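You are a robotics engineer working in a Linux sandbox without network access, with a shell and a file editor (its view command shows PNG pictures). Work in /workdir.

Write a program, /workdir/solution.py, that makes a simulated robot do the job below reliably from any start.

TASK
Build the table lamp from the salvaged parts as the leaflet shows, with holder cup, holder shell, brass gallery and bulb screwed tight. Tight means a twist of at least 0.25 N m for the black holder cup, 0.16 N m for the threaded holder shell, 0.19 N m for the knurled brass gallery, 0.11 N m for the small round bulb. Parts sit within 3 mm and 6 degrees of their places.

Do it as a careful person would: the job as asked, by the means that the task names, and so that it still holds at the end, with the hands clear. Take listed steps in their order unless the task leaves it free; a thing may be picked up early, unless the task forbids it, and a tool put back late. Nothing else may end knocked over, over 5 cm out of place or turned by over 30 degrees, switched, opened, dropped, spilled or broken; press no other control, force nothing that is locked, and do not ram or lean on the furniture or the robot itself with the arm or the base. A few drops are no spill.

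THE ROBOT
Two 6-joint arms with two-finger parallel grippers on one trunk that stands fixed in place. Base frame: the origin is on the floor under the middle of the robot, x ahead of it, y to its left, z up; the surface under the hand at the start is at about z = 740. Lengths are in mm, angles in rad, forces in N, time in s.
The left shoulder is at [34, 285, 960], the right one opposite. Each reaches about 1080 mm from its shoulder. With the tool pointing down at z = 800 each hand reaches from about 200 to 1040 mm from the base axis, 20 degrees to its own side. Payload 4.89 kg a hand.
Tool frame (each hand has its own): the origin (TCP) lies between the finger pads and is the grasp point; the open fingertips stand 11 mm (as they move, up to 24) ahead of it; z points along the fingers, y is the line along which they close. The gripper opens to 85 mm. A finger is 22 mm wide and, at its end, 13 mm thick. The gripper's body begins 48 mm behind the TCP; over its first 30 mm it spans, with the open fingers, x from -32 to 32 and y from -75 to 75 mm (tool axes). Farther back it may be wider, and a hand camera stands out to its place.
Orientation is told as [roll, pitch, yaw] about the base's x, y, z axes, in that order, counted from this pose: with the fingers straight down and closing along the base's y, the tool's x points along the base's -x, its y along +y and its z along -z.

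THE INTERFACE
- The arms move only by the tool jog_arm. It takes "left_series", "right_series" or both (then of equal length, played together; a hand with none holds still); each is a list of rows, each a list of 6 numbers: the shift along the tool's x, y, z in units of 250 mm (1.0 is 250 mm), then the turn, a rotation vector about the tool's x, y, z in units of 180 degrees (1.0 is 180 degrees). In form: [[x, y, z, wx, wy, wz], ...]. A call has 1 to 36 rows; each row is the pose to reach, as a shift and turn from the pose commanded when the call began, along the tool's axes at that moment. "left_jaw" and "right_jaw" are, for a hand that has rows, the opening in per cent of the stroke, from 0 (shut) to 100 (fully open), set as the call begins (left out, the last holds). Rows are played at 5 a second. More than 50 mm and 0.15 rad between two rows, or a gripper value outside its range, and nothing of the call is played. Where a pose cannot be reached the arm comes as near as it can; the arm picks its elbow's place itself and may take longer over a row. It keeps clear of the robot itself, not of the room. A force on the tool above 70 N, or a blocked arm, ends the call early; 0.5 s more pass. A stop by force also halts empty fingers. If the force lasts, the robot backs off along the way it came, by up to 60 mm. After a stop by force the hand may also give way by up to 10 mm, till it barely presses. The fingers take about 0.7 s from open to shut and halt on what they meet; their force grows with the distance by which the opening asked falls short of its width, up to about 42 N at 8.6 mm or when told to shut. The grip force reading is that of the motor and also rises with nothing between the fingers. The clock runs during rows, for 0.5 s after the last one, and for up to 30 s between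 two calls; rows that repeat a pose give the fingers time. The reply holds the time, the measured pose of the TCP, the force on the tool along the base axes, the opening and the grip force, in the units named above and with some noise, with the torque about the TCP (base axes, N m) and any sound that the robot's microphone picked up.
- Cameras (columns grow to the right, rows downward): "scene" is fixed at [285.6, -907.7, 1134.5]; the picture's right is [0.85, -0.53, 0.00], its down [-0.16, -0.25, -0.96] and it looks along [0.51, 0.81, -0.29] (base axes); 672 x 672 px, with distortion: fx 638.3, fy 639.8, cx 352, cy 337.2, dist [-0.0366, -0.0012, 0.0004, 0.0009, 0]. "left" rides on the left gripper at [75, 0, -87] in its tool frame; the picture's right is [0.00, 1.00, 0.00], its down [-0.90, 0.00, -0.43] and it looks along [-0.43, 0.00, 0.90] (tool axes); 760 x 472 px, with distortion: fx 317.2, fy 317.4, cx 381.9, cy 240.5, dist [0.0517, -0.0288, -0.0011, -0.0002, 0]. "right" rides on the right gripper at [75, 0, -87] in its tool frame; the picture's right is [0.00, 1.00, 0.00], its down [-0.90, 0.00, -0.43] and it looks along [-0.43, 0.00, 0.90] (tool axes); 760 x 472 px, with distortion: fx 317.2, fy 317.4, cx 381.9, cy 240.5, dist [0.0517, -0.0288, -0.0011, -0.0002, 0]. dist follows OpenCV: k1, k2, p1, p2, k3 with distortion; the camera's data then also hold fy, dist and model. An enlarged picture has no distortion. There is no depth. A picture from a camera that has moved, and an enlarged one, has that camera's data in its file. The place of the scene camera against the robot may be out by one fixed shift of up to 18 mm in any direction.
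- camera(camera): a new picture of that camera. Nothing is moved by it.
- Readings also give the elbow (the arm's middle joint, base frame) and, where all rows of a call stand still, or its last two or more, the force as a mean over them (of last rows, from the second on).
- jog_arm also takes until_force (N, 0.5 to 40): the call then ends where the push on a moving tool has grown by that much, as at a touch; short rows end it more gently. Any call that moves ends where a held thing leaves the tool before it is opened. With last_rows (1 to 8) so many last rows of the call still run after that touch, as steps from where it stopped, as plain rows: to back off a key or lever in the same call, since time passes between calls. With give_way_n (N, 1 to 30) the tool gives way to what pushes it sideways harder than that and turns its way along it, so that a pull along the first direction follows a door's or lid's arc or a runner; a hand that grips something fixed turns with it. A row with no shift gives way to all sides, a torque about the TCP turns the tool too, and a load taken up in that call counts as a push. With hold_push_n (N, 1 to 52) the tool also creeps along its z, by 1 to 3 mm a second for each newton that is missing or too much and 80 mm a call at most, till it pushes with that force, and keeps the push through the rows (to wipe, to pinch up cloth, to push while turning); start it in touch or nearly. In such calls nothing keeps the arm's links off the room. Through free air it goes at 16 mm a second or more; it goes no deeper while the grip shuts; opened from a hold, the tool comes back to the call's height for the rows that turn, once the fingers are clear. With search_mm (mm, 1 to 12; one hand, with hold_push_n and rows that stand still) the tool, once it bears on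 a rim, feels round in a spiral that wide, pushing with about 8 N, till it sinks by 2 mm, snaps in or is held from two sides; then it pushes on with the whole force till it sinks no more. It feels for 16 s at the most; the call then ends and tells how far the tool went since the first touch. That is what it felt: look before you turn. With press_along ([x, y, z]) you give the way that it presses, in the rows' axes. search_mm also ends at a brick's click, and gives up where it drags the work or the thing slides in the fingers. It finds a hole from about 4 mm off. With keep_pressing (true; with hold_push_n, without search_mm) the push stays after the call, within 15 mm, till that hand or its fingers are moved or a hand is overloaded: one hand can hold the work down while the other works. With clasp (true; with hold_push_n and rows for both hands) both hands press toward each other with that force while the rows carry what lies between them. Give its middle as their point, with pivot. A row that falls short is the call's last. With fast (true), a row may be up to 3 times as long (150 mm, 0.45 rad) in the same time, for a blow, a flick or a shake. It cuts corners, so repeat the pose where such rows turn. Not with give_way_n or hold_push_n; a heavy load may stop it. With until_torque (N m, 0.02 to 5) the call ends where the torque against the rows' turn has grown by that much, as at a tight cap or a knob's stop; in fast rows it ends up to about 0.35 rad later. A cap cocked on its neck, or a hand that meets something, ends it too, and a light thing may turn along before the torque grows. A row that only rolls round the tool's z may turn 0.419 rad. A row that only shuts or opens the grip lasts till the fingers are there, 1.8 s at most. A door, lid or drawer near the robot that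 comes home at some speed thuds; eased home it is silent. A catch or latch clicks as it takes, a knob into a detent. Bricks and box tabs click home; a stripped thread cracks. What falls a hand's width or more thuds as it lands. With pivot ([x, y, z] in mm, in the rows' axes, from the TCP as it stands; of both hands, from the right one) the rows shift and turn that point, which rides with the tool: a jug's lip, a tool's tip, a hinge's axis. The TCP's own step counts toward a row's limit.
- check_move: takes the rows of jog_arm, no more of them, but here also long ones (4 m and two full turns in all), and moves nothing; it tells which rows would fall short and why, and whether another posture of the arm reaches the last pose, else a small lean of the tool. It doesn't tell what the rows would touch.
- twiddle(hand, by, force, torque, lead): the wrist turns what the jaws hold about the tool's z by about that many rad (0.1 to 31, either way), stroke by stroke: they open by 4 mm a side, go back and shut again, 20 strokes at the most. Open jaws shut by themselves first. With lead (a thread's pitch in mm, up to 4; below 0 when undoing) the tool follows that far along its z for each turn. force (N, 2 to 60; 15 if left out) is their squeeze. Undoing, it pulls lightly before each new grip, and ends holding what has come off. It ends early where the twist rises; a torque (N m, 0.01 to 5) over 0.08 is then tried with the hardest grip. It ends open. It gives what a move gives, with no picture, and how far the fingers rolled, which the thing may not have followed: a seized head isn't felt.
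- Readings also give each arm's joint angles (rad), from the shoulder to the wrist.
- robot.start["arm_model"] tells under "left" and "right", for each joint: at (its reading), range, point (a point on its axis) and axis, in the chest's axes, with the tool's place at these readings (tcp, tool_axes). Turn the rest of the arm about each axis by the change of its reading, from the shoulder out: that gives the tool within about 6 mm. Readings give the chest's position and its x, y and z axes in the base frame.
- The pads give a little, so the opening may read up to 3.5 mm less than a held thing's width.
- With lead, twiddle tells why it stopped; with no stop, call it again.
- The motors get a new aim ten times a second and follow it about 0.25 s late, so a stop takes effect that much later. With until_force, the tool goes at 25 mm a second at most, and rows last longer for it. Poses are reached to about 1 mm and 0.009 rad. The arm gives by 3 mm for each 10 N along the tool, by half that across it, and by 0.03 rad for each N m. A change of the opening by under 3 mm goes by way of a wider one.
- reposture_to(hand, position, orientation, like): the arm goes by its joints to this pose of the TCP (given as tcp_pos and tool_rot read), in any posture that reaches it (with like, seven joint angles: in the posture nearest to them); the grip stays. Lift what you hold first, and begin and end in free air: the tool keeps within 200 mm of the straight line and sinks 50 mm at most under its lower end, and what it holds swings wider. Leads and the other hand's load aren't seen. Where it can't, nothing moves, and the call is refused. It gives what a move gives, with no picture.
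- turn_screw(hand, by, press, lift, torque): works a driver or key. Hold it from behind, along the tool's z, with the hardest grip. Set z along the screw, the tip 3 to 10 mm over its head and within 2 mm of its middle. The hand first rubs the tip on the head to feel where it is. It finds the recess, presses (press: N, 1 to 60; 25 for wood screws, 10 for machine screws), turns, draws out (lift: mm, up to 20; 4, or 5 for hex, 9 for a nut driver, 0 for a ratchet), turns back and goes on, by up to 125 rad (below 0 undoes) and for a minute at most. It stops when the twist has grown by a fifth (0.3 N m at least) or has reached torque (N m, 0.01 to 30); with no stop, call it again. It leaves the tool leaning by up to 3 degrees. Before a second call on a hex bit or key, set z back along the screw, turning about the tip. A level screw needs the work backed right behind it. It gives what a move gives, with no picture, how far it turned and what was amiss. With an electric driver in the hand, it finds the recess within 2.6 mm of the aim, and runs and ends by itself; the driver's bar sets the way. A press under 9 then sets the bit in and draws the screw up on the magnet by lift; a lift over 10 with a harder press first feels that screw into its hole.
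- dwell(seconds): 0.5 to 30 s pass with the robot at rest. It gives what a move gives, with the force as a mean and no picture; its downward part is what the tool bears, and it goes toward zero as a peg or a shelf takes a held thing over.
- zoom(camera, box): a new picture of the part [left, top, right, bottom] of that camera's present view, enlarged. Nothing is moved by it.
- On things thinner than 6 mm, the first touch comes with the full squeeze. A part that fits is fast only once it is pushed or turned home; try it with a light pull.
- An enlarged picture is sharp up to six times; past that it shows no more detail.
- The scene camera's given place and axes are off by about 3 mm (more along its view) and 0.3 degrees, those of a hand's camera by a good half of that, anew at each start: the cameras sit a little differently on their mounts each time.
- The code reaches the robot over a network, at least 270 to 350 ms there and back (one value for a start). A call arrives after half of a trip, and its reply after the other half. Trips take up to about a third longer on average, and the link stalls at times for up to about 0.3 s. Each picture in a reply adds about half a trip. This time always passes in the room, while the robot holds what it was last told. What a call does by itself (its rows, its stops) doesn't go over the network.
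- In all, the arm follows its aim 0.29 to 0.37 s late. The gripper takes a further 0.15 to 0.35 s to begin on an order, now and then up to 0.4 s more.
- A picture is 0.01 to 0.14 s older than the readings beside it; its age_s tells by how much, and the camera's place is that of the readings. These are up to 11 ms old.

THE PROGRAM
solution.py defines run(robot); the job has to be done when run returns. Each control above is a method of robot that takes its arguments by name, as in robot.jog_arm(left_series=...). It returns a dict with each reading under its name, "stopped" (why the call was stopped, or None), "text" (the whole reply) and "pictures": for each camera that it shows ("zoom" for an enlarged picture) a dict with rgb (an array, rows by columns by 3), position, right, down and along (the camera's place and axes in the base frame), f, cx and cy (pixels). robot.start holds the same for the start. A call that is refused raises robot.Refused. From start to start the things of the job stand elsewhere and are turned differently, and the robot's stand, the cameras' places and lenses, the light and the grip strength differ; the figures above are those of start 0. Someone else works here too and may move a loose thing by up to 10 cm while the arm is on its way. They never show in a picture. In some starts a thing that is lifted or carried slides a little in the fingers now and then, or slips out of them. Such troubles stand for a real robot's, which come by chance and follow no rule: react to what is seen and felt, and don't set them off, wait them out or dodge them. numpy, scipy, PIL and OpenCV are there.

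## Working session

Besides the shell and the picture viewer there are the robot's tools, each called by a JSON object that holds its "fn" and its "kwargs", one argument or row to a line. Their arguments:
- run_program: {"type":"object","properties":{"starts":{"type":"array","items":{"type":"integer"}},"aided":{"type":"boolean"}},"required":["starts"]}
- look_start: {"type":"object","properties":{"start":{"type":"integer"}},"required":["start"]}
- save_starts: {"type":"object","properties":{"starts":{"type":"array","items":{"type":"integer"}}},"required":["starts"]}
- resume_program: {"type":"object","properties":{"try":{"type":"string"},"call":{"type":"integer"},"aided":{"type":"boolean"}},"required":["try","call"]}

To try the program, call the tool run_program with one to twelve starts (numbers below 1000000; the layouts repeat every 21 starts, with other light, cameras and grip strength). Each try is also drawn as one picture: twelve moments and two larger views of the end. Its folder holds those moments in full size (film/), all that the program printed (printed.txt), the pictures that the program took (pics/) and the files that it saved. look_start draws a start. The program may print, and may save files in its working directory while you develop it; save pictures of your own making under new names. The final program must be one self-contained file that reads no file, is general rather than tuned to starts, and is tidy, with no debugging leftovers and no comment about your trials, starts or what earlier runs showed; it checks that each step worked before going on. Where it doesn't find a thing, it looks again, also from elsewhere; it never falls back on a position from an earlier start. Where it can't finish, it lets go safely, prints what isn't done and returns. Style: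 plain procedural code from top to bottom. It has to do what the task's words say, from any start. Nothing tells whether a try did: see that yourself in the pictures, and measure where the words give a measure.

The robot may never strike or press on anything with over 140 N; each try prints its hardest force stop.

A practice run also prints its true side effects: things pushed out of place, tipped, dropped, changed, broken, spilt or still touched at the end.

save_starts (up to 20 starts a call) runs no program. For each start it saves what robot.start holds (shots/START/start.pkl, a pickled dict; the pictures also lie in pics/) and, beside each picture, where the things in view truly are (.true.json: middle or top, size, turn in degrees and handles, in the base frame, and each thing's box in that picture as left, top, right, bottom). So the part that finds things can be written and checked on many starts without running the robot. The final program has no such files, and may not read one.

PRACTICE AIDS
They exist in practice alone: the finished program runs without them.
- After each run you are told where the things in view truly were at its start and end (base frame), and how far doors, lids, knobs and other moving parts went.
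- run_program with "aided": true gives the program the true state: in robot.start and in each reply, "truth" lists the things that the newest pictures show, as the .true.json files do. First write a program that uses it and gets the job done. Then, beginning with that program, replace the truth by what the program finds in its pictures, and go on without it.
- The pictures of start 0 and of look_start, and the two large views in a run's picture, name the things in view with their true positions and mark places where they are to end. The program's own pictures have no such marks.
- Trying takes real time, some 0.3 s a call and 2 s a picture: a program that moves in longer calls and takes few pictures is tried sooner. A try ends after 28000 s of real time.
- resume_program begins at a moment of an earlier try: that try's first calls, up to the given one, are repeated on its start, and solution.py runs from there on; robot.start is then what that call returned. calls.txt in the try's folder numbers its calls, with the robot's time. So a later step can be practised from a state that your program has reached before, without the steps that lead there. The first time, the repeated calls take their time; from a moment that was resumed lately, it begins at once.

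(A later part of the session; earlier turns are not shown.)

View /tmp/a.png

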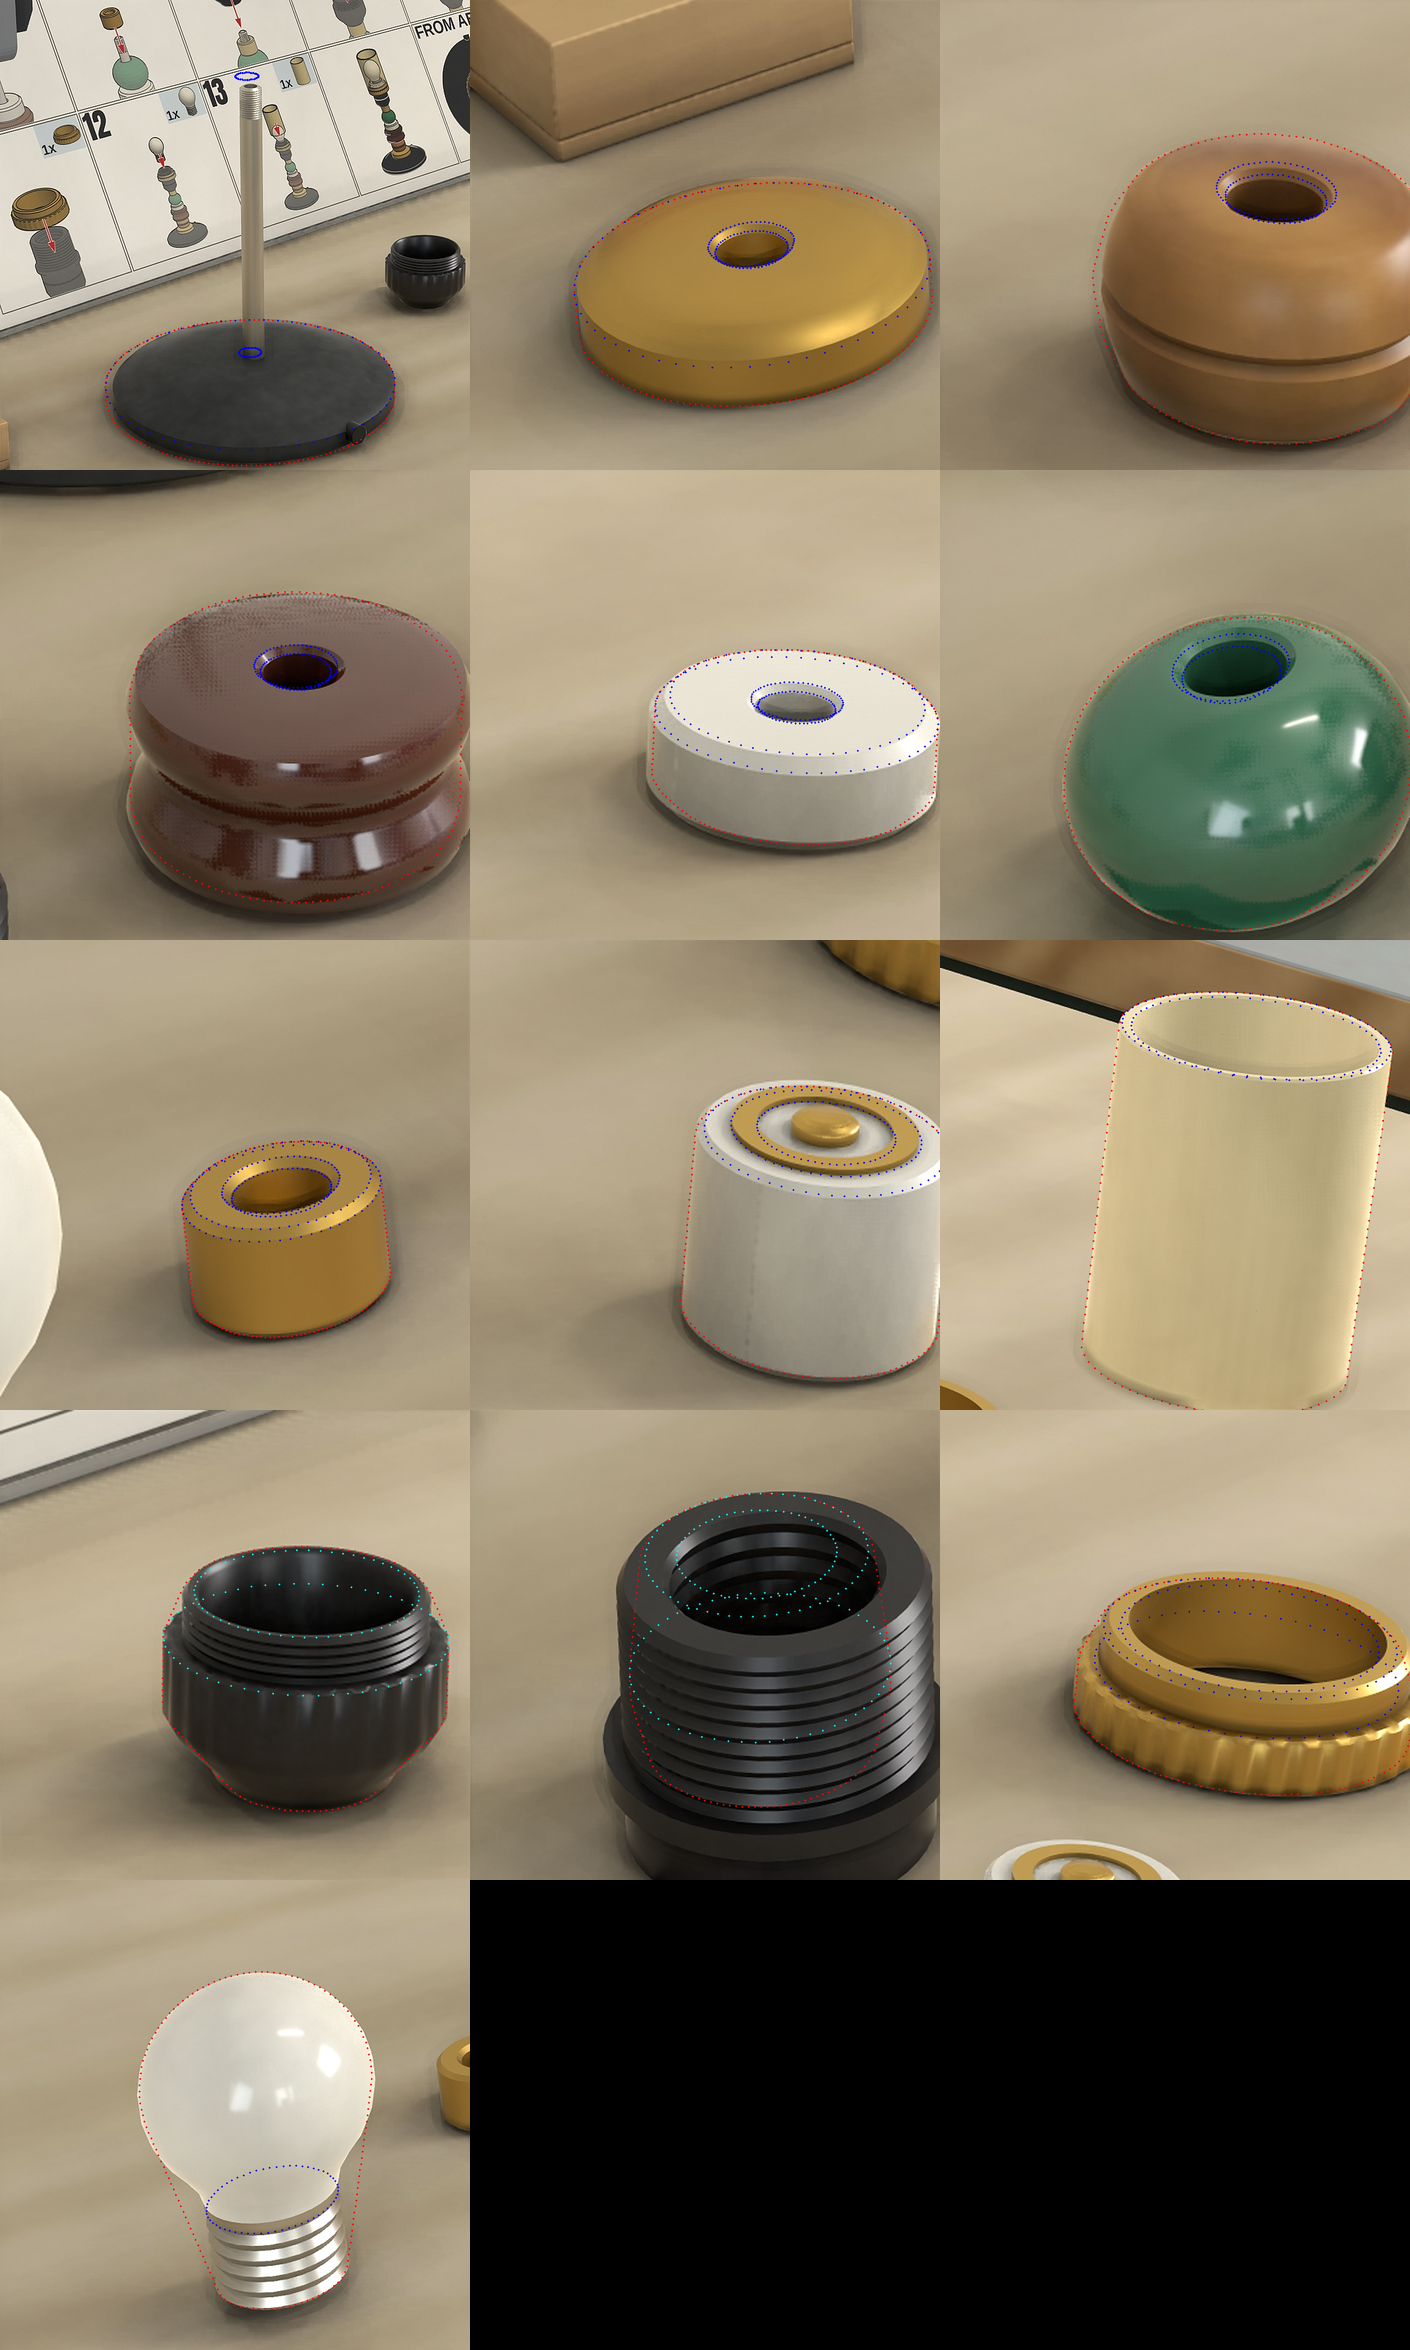

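```bash
cd /workdir && ls -la . dev data runs | head -100 && cat dev/lib0.py
```

```text
.:
total 48
drwxr-xr-x  8 agent agent 4096 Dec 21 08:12 .
drwxr-xr-x 22 root  root  4096 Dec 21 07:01 ..
drwxr-xr-x  2 agent agent 4096 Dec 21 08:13 data
drwxr-xr-x  2 agent agent 4096 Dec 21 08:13 dev
-rw-r--r--  1 agent agent  583 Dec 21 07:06 mont.py
drwxr-xr-x  2 agent agent 4096 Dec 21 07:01 pics
drwxr-xr-x 22 agent agent 4096 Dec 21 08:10 runs
drwxr-xr-x 23 agent agent 4096 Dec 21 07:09 shots
-rw-r--r--  1 agent agent 6999 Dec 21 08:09 solution.py
drwxr-xr-x  3 agent agent 4096 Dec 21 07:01 start0
-rw-r--r--  1 agent agent  690 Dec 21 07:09 truth.py

data:
total 159756
drwxr-xr-x 2 agent agent     4096 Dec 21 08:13 .
drwxr-xr-x 8 agent agent     4096 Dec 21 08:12 ..
-rw-r--r-- 1 agent agent 34076937 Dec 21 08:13 close_1.pkl
-rw-r--r-- 1 agent agent 10789650 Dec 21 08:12 survey_0.pkl
-rw-r--r-- 1 agent agent 10789069 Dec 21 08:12 survey_12.pkl
-rw-r--r-- 1 agent agent 10789488 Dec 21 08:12 survey_14.pkl
-rw-r--r-- 1 agent agent 10788496 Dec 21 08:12 survey_16.pkl
-rw-r--r-- 1 agent agent 10789362 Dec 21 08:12 survey_17.pkl
-rw-r--r-- 1 agent agent 10788496 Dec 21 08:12 survey_18.pkl
-rw-r--r-- 1 agent agent 10789655 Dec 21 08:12 survey_2.pkl
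-rw-r--r-- 1 agent agent 10789511 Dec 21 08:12 survey_3.pkl
-rw-r--r-- 1 agent agent 10789488 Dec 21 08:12 survey_4.pkl
-rw-r--r-- 1 agent agent 10789344 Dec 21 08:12 survey_5.pkl
-rw-r--r-- 1 agent agent 10788645 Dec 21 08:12 survey_7.pkl
-rw-r--r-- 1 agent agent 10789344 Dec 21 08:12 survey_9.pkl

dev:
total 56
drwxr-xr-x 2 agent agent 4096 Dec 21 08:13 .
drwxr-xr-x 8 agent agent 4096 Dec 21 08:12 ..
-rw-r--r-- 1 agent agent 1409 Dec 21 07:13 e1.py
-rw-r--r-- 1 agent agent  645 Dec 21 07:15 e2.py
-rw-r--r-- 1 agent agent 1850 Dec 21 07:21 e3.py
-rw-r--r-- 1 agent agent  765 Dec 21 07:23 e4.py
-rw-r--r-- 1 agent agent 1868 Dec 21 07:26 e5.py
-rw-r--r-- 1 agent agent  895 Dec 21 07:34 e6.py
-rw-r--r-- 1 agent agent 2157 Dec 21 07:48 e7.py
-rw-r--r-- 1 agent agent  959 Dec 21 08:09 e8.py
-rw-r--r-- 1 agent agent 6040 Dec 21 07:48 lib0.py
-rw-r--r-- 1 agent agent 3114 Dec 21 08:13 meas.py
-rw-r--r-- 1 agent agent 1576 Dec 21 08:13 prof.py

runs:
total 88
drwxr-xr-x 22 agent agent 4096 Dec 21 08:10 .
drwxr-xr-x  8 agent agent 4096 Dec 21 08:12 ..
drwxr-xr-x  4 agent agent 4096 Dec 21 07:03 001_start0
drwxr-xr-x  4 agent agent 4096 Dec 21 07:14 004_start0
drwxr-xr-x  4 agent agent 4096 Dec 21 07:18 005_start1
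drwxr-xr-x  4 agent agent 4096 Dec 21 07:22 006_start0
drwxr-xr-x  4 agent agent 4096 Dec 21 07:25 007_start0
drwxr-xr-x  4 agent agent 4096 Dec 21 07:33 008_start0
drwxr-xr-x  4 agent agent 4096 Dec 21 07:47 009_start0
drwxr-xr-x  4 agent agent 4096 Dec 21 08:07 010_start0
drwxr-xr-x  4 agent agent 4096 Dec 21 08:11 011_start0
drwxr-xr-x  4 agent agent 4096 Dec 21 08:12 011_start12
drwxr-xr-x  4 agent agent 4096 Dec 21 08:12 011_start14
drwxr-xr-x  4 agent agent 4096 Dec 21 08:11 011_start16
drwxr-xr-x  4 agent agent 4096 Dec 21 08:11 011_start17
drwxr-xr-x  4 agent agent 4096 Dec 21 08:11 011_start18
drwxr-xr-x  4 agent agent 4096 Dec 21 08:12 011_start2
drwxr-xr-x  4 agent agent 4096 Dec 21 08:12 011_start3
drwxr-xr-x  4 agent agent 4096 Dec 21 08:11 011_start4
drwxr-xr-x  4 agent agent 4096 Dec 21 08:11 011_start5
drwxr-xr-x  4 agent agent 4096 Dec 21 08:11 011_start7
drwxr-xr-x  4 agent agent 4096 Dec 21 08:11 011_start9
import time, pickle
import numpy as np, cv2
from scipy.spatial.transform import Rotation as Rot
np.set_printoptions(precision=2, suppress=True, linewidth=200)
R0 = np.diag([-1., 1., -1.])
S = {}
def note(r):
    for k, v in r.items():
        if k != 'pictures': S[k] = v
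    return r
def pose(h):
    return np.array(S[h+'_tcp_pos']), Rot.from_euler('xyz', S[h+'_tool_rot']).as_matrix() @ R0
CMD = {}
def sync(h): CMD[h] = pose(h)
def begin(robot):
    S['robot'] = robot
    if len(robot.start.get('pictures', {})) < 3:
        note(robot.dwell(seconds=0.5))
        robot.start['pictures'] = {c: robot.camera(camera=c)['pictures'][c] for c in ('scene','left','right')}
    else: note(robot.start)
    sync('left'); sync('right')
def ori(az, tilt):
    """az: yaw in deg; tilt>0: fingers lean toward the camera's side (camera on top)"""
    return Rot.from_euler('z', az, degrees=True).as_matrix() @ R0 @ Rot.from_euler('y', tilt, degrees=True).as_matrix()
def rows_to(h, p, R, step=40, turn=0.13):
    p0, Rc = CMD[h]
    d = Rc.T @ (np.array(p) - p0); w = Rot.from_matrix(Rc.T @ R).as_rotvec()
    n = int(max(1, np.ceil(np.linalg.norm(d)/step), np.ceil(np.linalg.norm(w)/turn)))
    return [list(d*k/n/250) + list(w*k/n/np.pi) for k in range(1, n+1)]
def move(h, p=None, R=None, step=40, turn=0.13, jaw=None, hold=0, **kw):
    robot = S['robot']
    p = CMD[h][0] if p is None else np.array(p, float); R = CMD[h][1] if R is None else R
    while True:
        rows = rows_to(h, p, R, step, turn)
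        rows += [rows[-1]]*hold
        part = rows[:36]
        a = {h+'_series': [[float(x) for x in r] for r in part]}
        if jaw is not None: a[h+'_jaw'] = float(jaw)
        r = note(robot.jog_arm(**a, **kw))
        if r['stopped'] or 'hold_push_n' in kw or 'give_way_n' in kw:
            sync(h); return r
        p0, Rc = CMD[h]; l = np.array(part[-1])
        CMD[h] = (p0 + Rc @ l[:3]*250, Rc @ Rot.from_rotvec(l[3:]*np.pi).as_matrix())
        if len(rows) <= 36: return r
def show(h, tag=''):
    p, R = pose(h); pc, Rc = CMD[h]
    print(tag, 't', S['time_s'], 'p', p, 'err', p-pc, 'rot err', Rot.from_matrix(R @ Rc.T).as_rotvec()*1000, 'F', S[h+'_force'], 'T', S[h+'_torque'], 'gap', S[h+'_finger_gap'], 'gf', S[h+'_gripper_force'], 'stop', S['stopped'])
def thing(name):
    for t in S.get('truth', []):
        if name in t['name']: return t
def project(pic, P):
    P = np.atleast_2d(P) - pic['position']
    x, y, z = P @ pic['right'], P @ pic['down'], P @ pic['along']
    x, y = x/z, y/z
    if 'dist' in pic:
        k1, k2, p1, p2, k3 = pic['dist']; r2 = x*x+y*y
        g = 1+k1*r2+k2*r2*r2+k3*r2**3
        x, y = x*g+2*p1*x*y+p2*(r2+2*x*x), y*g+p1*(r2+2*y*y)+2*p2*x*y
    return np.stack([pic['f']*x+pic['cx'], pic.get('fy', pic['f'])*y+pic['cy']], -1)
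def save(name, obj): pickle.dump(obj, open(name+'.pkl', 'wb'))
def hand_cam(h):
    p, R = pose(h); c = dict(S['robot'].start['pictures'][h])
    c.update(position=p+R@[75,0,-87], right=R@[0,1,0], down=R@[-.903,0,-.43], along=R@[-.43,0,.903]); return c
def zoom_at(cam, P, half):
    c = S['robot'].start['pictures']['scene'] if cam == 'scene' else hand_cam(cam)
    u, v = project(c, P)[0]; H, W = c['rgb'].shape[:2]
    hw = half*c['f']/np.linalg.norm(np.array(P)-c['position'])*W/H; hh = hw*H/W
    box = [int(max(0,u-hw)), int(max(0,v-hh)), int(min(W,u+hw)), int(min(H,v+hh))]
    r = S['robot'].zoom(camera=cam, box=box)
    if 'truth' in r: S['truth'] = r['truth']
    return r['pictures']['zoom']
def tip(gap): return 11 + 0.94*(np.sqrt(57.2**2-(gap/2-4.9)**2)-43.1)
def fine(h, p, R=None, tol=0.3, n=4):
    p = np.array(p, float)
    move(h, p, R)
    for _ in range(n):
        e = p - pose(h)[0]
        if np.linalg.norm(e) < tol: break
        move(h, CMD[h][0]+e)
def look():
    r = S['robot'].camera(camera='scene'); S['truth'] = r['truth']
def grip_point(R, gap):
    """offset from TCP to the lowest corner (or the middle of the tip if upright)"""
    s = R[2,0]
    x = 0 if abs(s) < 0.05 else -11*np.sign(s)
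    return R @ [x, 0, tip(gap)]
def jaw(h, mm): return move(h, jaw=min(100, mm/0.85))
def press(h, n, search=None, rows=5, **kw):
    R = CMD[h][1]
    a = {h+'_series': [[0.]*6]*rows, 'hold_push_n': n, 'press_along': [float(x) for x in R.T @ [0,0,-1]]}
    if search: a['search_mm'] = search
    r = note(S['robot'].jog_arm(**a, **kw)); sync(h)
    extra(r); return r
def extra(r):
    print('   >>', [l for l in r['text'].split('\n') if not l.startswith(('left_','right_','chest','time_s'))], r['stopped'])
def tp(*names):
    look()
    for n in names:
        t = thing(n); print('   ', n, t and (t['centre'], t['foot_top_z'], 'tilt', t['tilt'], 'yaw', t['yaw']))
def pick(h, name, gap, zc, az=0, tilt=0, safe=1000):
    c = thing(name)['centre']; R = ori(az, tilt); g = grip_point(R, gap)
    move(h, [CMD[h][0][0], CMD[h][0][1], safe]); move(h, [c[0],c[1],safe], R, jaw=min(100,(gap+16)/.85))
    move(h, np.array([c[0],c[1],740+zc+15])-g); fine(h, np.array([c[0],c[1],740+zc])-g, tol=0.7)
    jaw(h, 0); show(h, 'picked '+name)
    off = np.array([c[0],c[1],740.]) - pose(h)[0]
    move(h, CMD[h][0]*[1,1,0]+[0,0,safe])
    return R.T @ off
def twiddle(h, **kw):
    t=time.time(); r = note(S['robot'].twiddle(hand=h, **kw)); sync(h); extra(r); show(h, 'twiddle %.0f s real'%(time.time()-t)); print(S[h+'_tool_rot']); return r
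def park(h):
    move(h, CMD[h][0]*[1,1,0]+[0,0,1100]); move(h, [600,400 if h=='left' else -400,1100], ori(0,0))
def inhand(h, name):
    look(); t = thing(name); p, R = pose(h)
    return R.T @ (np.array([t['centre'][0], t['centre'][1], t['foot_top_z'][0]]) - p)
def spin(h, ang, jaw=None, wait=0, **kw):
    n = int(np.ceil(abs(ang)/0.41))
    rows = [[0.]*6]*wait + [[0,0,0,0,0,ang*k/n/np.pi] for k in range(1,n+1)]
    a = {h+'_series': rows}
    if jaw is not None: a[h+'_jaw'] = jaw
    t=time.time(); r = note(S['robot'].jog_arm(**a, **kw)); sync(h); show(h, 'spin %.1f (%.0f s real)'%(ang,time.time()-t)); return r
def room(h): return S[h+" joints allow a turn about the tool's z of"]
```

```bash
cd /workdir && cat dev/prof.py dev/meas.py truth.py mont.py; cat dev/e8.py
```

```text
PROF={
'cast iron lamp base':[(64,0),(65,1),(65,8),(55,12.5),(40,17),(20,21),(5,22)],
'brass foot cup':[(26.5,0),(27,.5),(27,7),(22,9.5),(15,11.3),(6.5,12)],
'turned oak barrel':[(13,0),(16,2),(18.3,6),(19.5,12),(18.3,18),(16,22),(13,24)],
'brown reel insulator':[(23,0),(25.2,2),(26,5),(25,8),(21,14),(25,20),(26,23),(25.2,26),(23,28)],
'white porcelain disc':[(18,0),(20,2),(20,12),(18,14)],
'green glazed ball':arc(5.5,14,14,14,-85,85,13),
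'brass neck sleeve':[(10,0),(11,1),(11,13),(10,14)],
'porcelain holder insert':[(14,0),(15,1),(15,23),(14,24)],
'cream glass shade':[(28.5,0),(29,.5),(29,79.5),(28.5,80)],
'black holder cup':[(11,0),(12,2),(20,11),(20.3,12),(20.3,22),(18,22),(18,28),(17.3,29)],
'threaded holder shell':[(20.5,0),(20.5,11),(23,11),(23,15),(20.5,15),(20.5,37),(19.5,38)],
'knurled brass gallery':[(27.5,0),(28.7,1),(28.7,9),(26,10),(26,16),(25,17)],
'small round bulb':[(4,0),(13,4),(13,22),(15,30)]+arc(0,49.5,22.5,22.5,-40,85,16),
}
RINGS={
'cast iron lamp base':[(5,152),(5,22),(65,8)],
'brass foot cup':[(6.5,12),(5.5,11),(27,7)],
'turned oak barrel':[(6.5,24),(5.5,23)],
'brown reel insulator':[(6.5,28),(5.5,27)],
'white porcelain disc':[(6.5,14),(5.5,13),(18,14),(20,12)],
'green glazed ball':[(6.5,28),(5.5,27)],
'brass neck sleeve':[(6.5,14),(5.5,13),(10,14),(11,13)],
'porcelain holder insert':[(11,25),(8,25),(14,24)],
'cream glass shade':[(28.5,80),(26.5,79.5)],
'black holder cup':[(16,29),(20.3,22)],
'threaded holder shell':[(14,38),(19.5,38),(23,15)],
'knurled brass gallery':[(22,17),(25,17),(26,10)],
'small round bulb':[(13,22)],
}
# side-view silhouettes -> radius over height (tangent-ray construction is overkill; overlay by eye)
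import pickle, numpy as np, cv2, sys
sys.path.insert(0,'/workdir/dev'); sys.path.insert(0,'/workdir')
from lib0 import project
from mont import mont
from scipy.optimize import least_squares
def arc(r0,z0,a,b,t0,t1,n=8): return [(r0+a*np.cos(t), z0+b*np.sin(t)) for t in np.radians(np.linspace(t0,t1,n))]
exec(open('/workdir/dev/prof.py').read())
ANG=np.linspace(0,2*np.pi,180,endpoint=False)
def ring(r,z): return np.stack([r*np.cos(ANG),r*np.sin(ANG),0*ANG+z],1)
def hull(pic,prof,o):
    P=np.concatenate([ring(r,z) for r,z in prof]); uv=project(pic,P+o)
    idx=cv2.convexHull(uv.astype(np.float32),returnPoints=False)[:,0]
    a=P[idx]; b=np.roll(a,-1,0); ua=uv[idx]; L=np.linalg.norm(np.roll(ua,-1,0)-ua,axis=1); s=np.r_[0,np.cumsum(L)]
    t=np.linspace(0,s[-1],150,endpoint=False); k=np.searchsorted(s,t,side='right')-1
    X=a[k]+(b[k]-a[k])*((t-s[k])/L[k])[:,None]; d=(np.roll(ua,-1,0)-ua)[k]/L[k][:,None]
    return X,np.stack([d[:,1],-d[:,0]],1)
def fit(pic,prof,o,free=3,Ls=(70,40,20,10,6,6)):
    im=np.log(cv2.GaussianBlur(pic['rgb'].astype(np.float32),(0,0),1.2)+12)
    im=np.dstack([im.mean(2),2*(im[...,0]-im[...,1]),2*(im[...,1]-im[...,2])])
    o=np.array(o,float)
    for L in Ls:
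        X,n=hull(pic,prof,o); uv=project(pic,X+o); t=np.arange(-L,L+1,.5)
        q=(uv[:,None]+n[:,None]*t[None,:,None]).astype(np.float32)
        v=cv2.remap(im,q[...,0],q[...,1],cv2.INTER_LINEAR,borderMode=cv2.BORDER_REPLICATE)
        g=np.linalg.norm(v[:,4:]-v[:,:-4],axis=2); k=g.argmax(1); e=uv+n*t[k+2][:,None]; w=np.minimum(g.max(1),.2)/.2
        f=lambda d:((project(pic,X+o+np.r_[d,[0]*(3-free)])-e)*n).sum(1)*w
        r=least_squares(f,np.zeros(free),loss='cauchy',f_scale=max(1,L/8)); o[:free]+=r.x
    return o,np.median(np.abs(r.fun))
def draw(pic,name,o):
    im=pic['rgb'].copy()
    X,n=hull(pic,PROF[name],o)
    for u in project(pic,X+o): cv2.circle(im,(int(round(u[0])),int(round(u[1]))),1,(255,0,0),-1)
    for r,z in RINGS[name]:
        for u in project(pic,ring(r,z)[::3]+o): cv2.circle(im,(int(round(u[0])),int(round(u[1]))),1,(0,0,255) if 'hol' not in name or 'ins' in name else (0,255,255),-1)
    return im
if __name__=='__main__':
    o=pickle.load(open('/workdir/data/close_1.pkl','rb')); A=[];B=[]
    off=np.array(eval(sys.argv[1]),float)
    for name,(t,a,b) in o.items():
        if name not in PROF or (len(sys.argv)>2 and not any(s in name for s in sys.argv[2:])): continue
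        c=np.array(t['centre'][:2]+[740.])
        if 'base' in name: c[1]+=-2*np.sin(np.radians(t['yaw']+90))*0; c[0]+=2
        p,e=fit(a,PROF[name],c+off); 
        ray=c+off-a['position']; ray/=np.linalg.norm(ray); d=p-c-off
        A.append(draw(a,name,p)); s=f'{name:26s} side {p-c} along {d@ray:.1f} res {e:.2f}'
        if 'base' not in name:
            p,e=fit(b,PROF[name],c,Ls=(40,20,10,5,3,3)); B.append(draw(b,name,p)[:,130:630]); s+=f'  top {p-c} res {e:.2f}'
        print(s)
    mont(A,'/tmp/a.png',3,1 if len(A)<7 else .7); 
    if B: mont(B,'/tmp/b.png',3 if len(B)<7 else 4,1)
import json,glob,pickle,sys
def truth(s):
    d={}
    for f in glob.glob(f'/workdir/shots/{s}/pics/*.true.json'):
        for t in json.load(open(f))['things']: d[t['name']]=t
    return d
if __name__=='__main__':
  for s in range(21):
    try: st=pickle.load(open(f'shots/{s}/start.pkl','rb'))
    except Exception as e: continue
    d=truth(s)
    print(s,len(d),st['left_tcp_pos'],st['right_tcp_pos'],st['chest position'],st['pictures']['scene']['position'])
    print('   ',' '.join(f"{k.split()[-1]}:{int(v['centre'][0])},{int(v['centre'][1])},{int(v['foot_top_z'][0])}/{int(v['size'][0])}x{int(v['size'][2])}" + (f" T{v['tilt']}" if v['tilt'] else '') for k,v in sorted(d.items())))
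import sys
from PIL import Image
def mont(files,out,cols=2,scale=1.0):
    ims=[Image.open(f).convert('RGB') if isinstance(f,str) else Image.fromarray(f) for f in files]
    if scale!=1: ims=[i.resize((int(i.width*scale),int(i.height*scale)),Image.LANCZOS) for i in ims]
    w=max(i.width for i in ims);h=max(i.height for i in ims)
    rows=(len(ims)+cols-1)//cols
    M=Image.new('RGB',(w*cols,h*rows))
    for k,i in enumerate(ims): M.paste(i,((k%cols)*w,(k//cols)*h))
    M.save(out)
if __name__=='__main__':
    mont(sys.argv[4:],sys.argv[1],int(sys.argv[2]),float(sys.argv[3]))
def run(robot):
    begin(robot); out = []
    def snap(h, zoom=None):
        r = robot.camera(camera=h) if zoom is None else robot.zoom(camera=h, box=zoom)
        pic = r['pictures'][h if zoom is None else 'zoom']; pic['hand'] = h; pic['pose'] = pose(h); pic['truth'] = r['truth']; pic['joints'] = S[h+'_joint angles']; out.append(pic)
    for h, s in (('left', 1), ('right', -1)):
        move(h, [620, s*400, 1050], ori(0,0), step=48)
    for h, s in (('left', 1), ('right', -1)):
        for (x,y,z,az,t) in ((620,350,1050,0,0),(620,100,1050,0,0),(760,100,1030,125,30),(800,350,1030,140,35),(700,300,1000,-100,25)):
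            move(h, [x, s*y, z], ori(az*s, t), step=48, turn=0.148) if az > -50 else (move(h, [x, s*y, z], ori(20*s,10), step=48, turn=0.148), move(h, [x, s*y, z], ori(az*s, t), step=48, turn=0.148))
            move(h, hold=1); show(h); snap(h)
        move(h, [560, s*420, 1050], ori(0,0), step=48, turn=0.148)
    save('survey', out)
```

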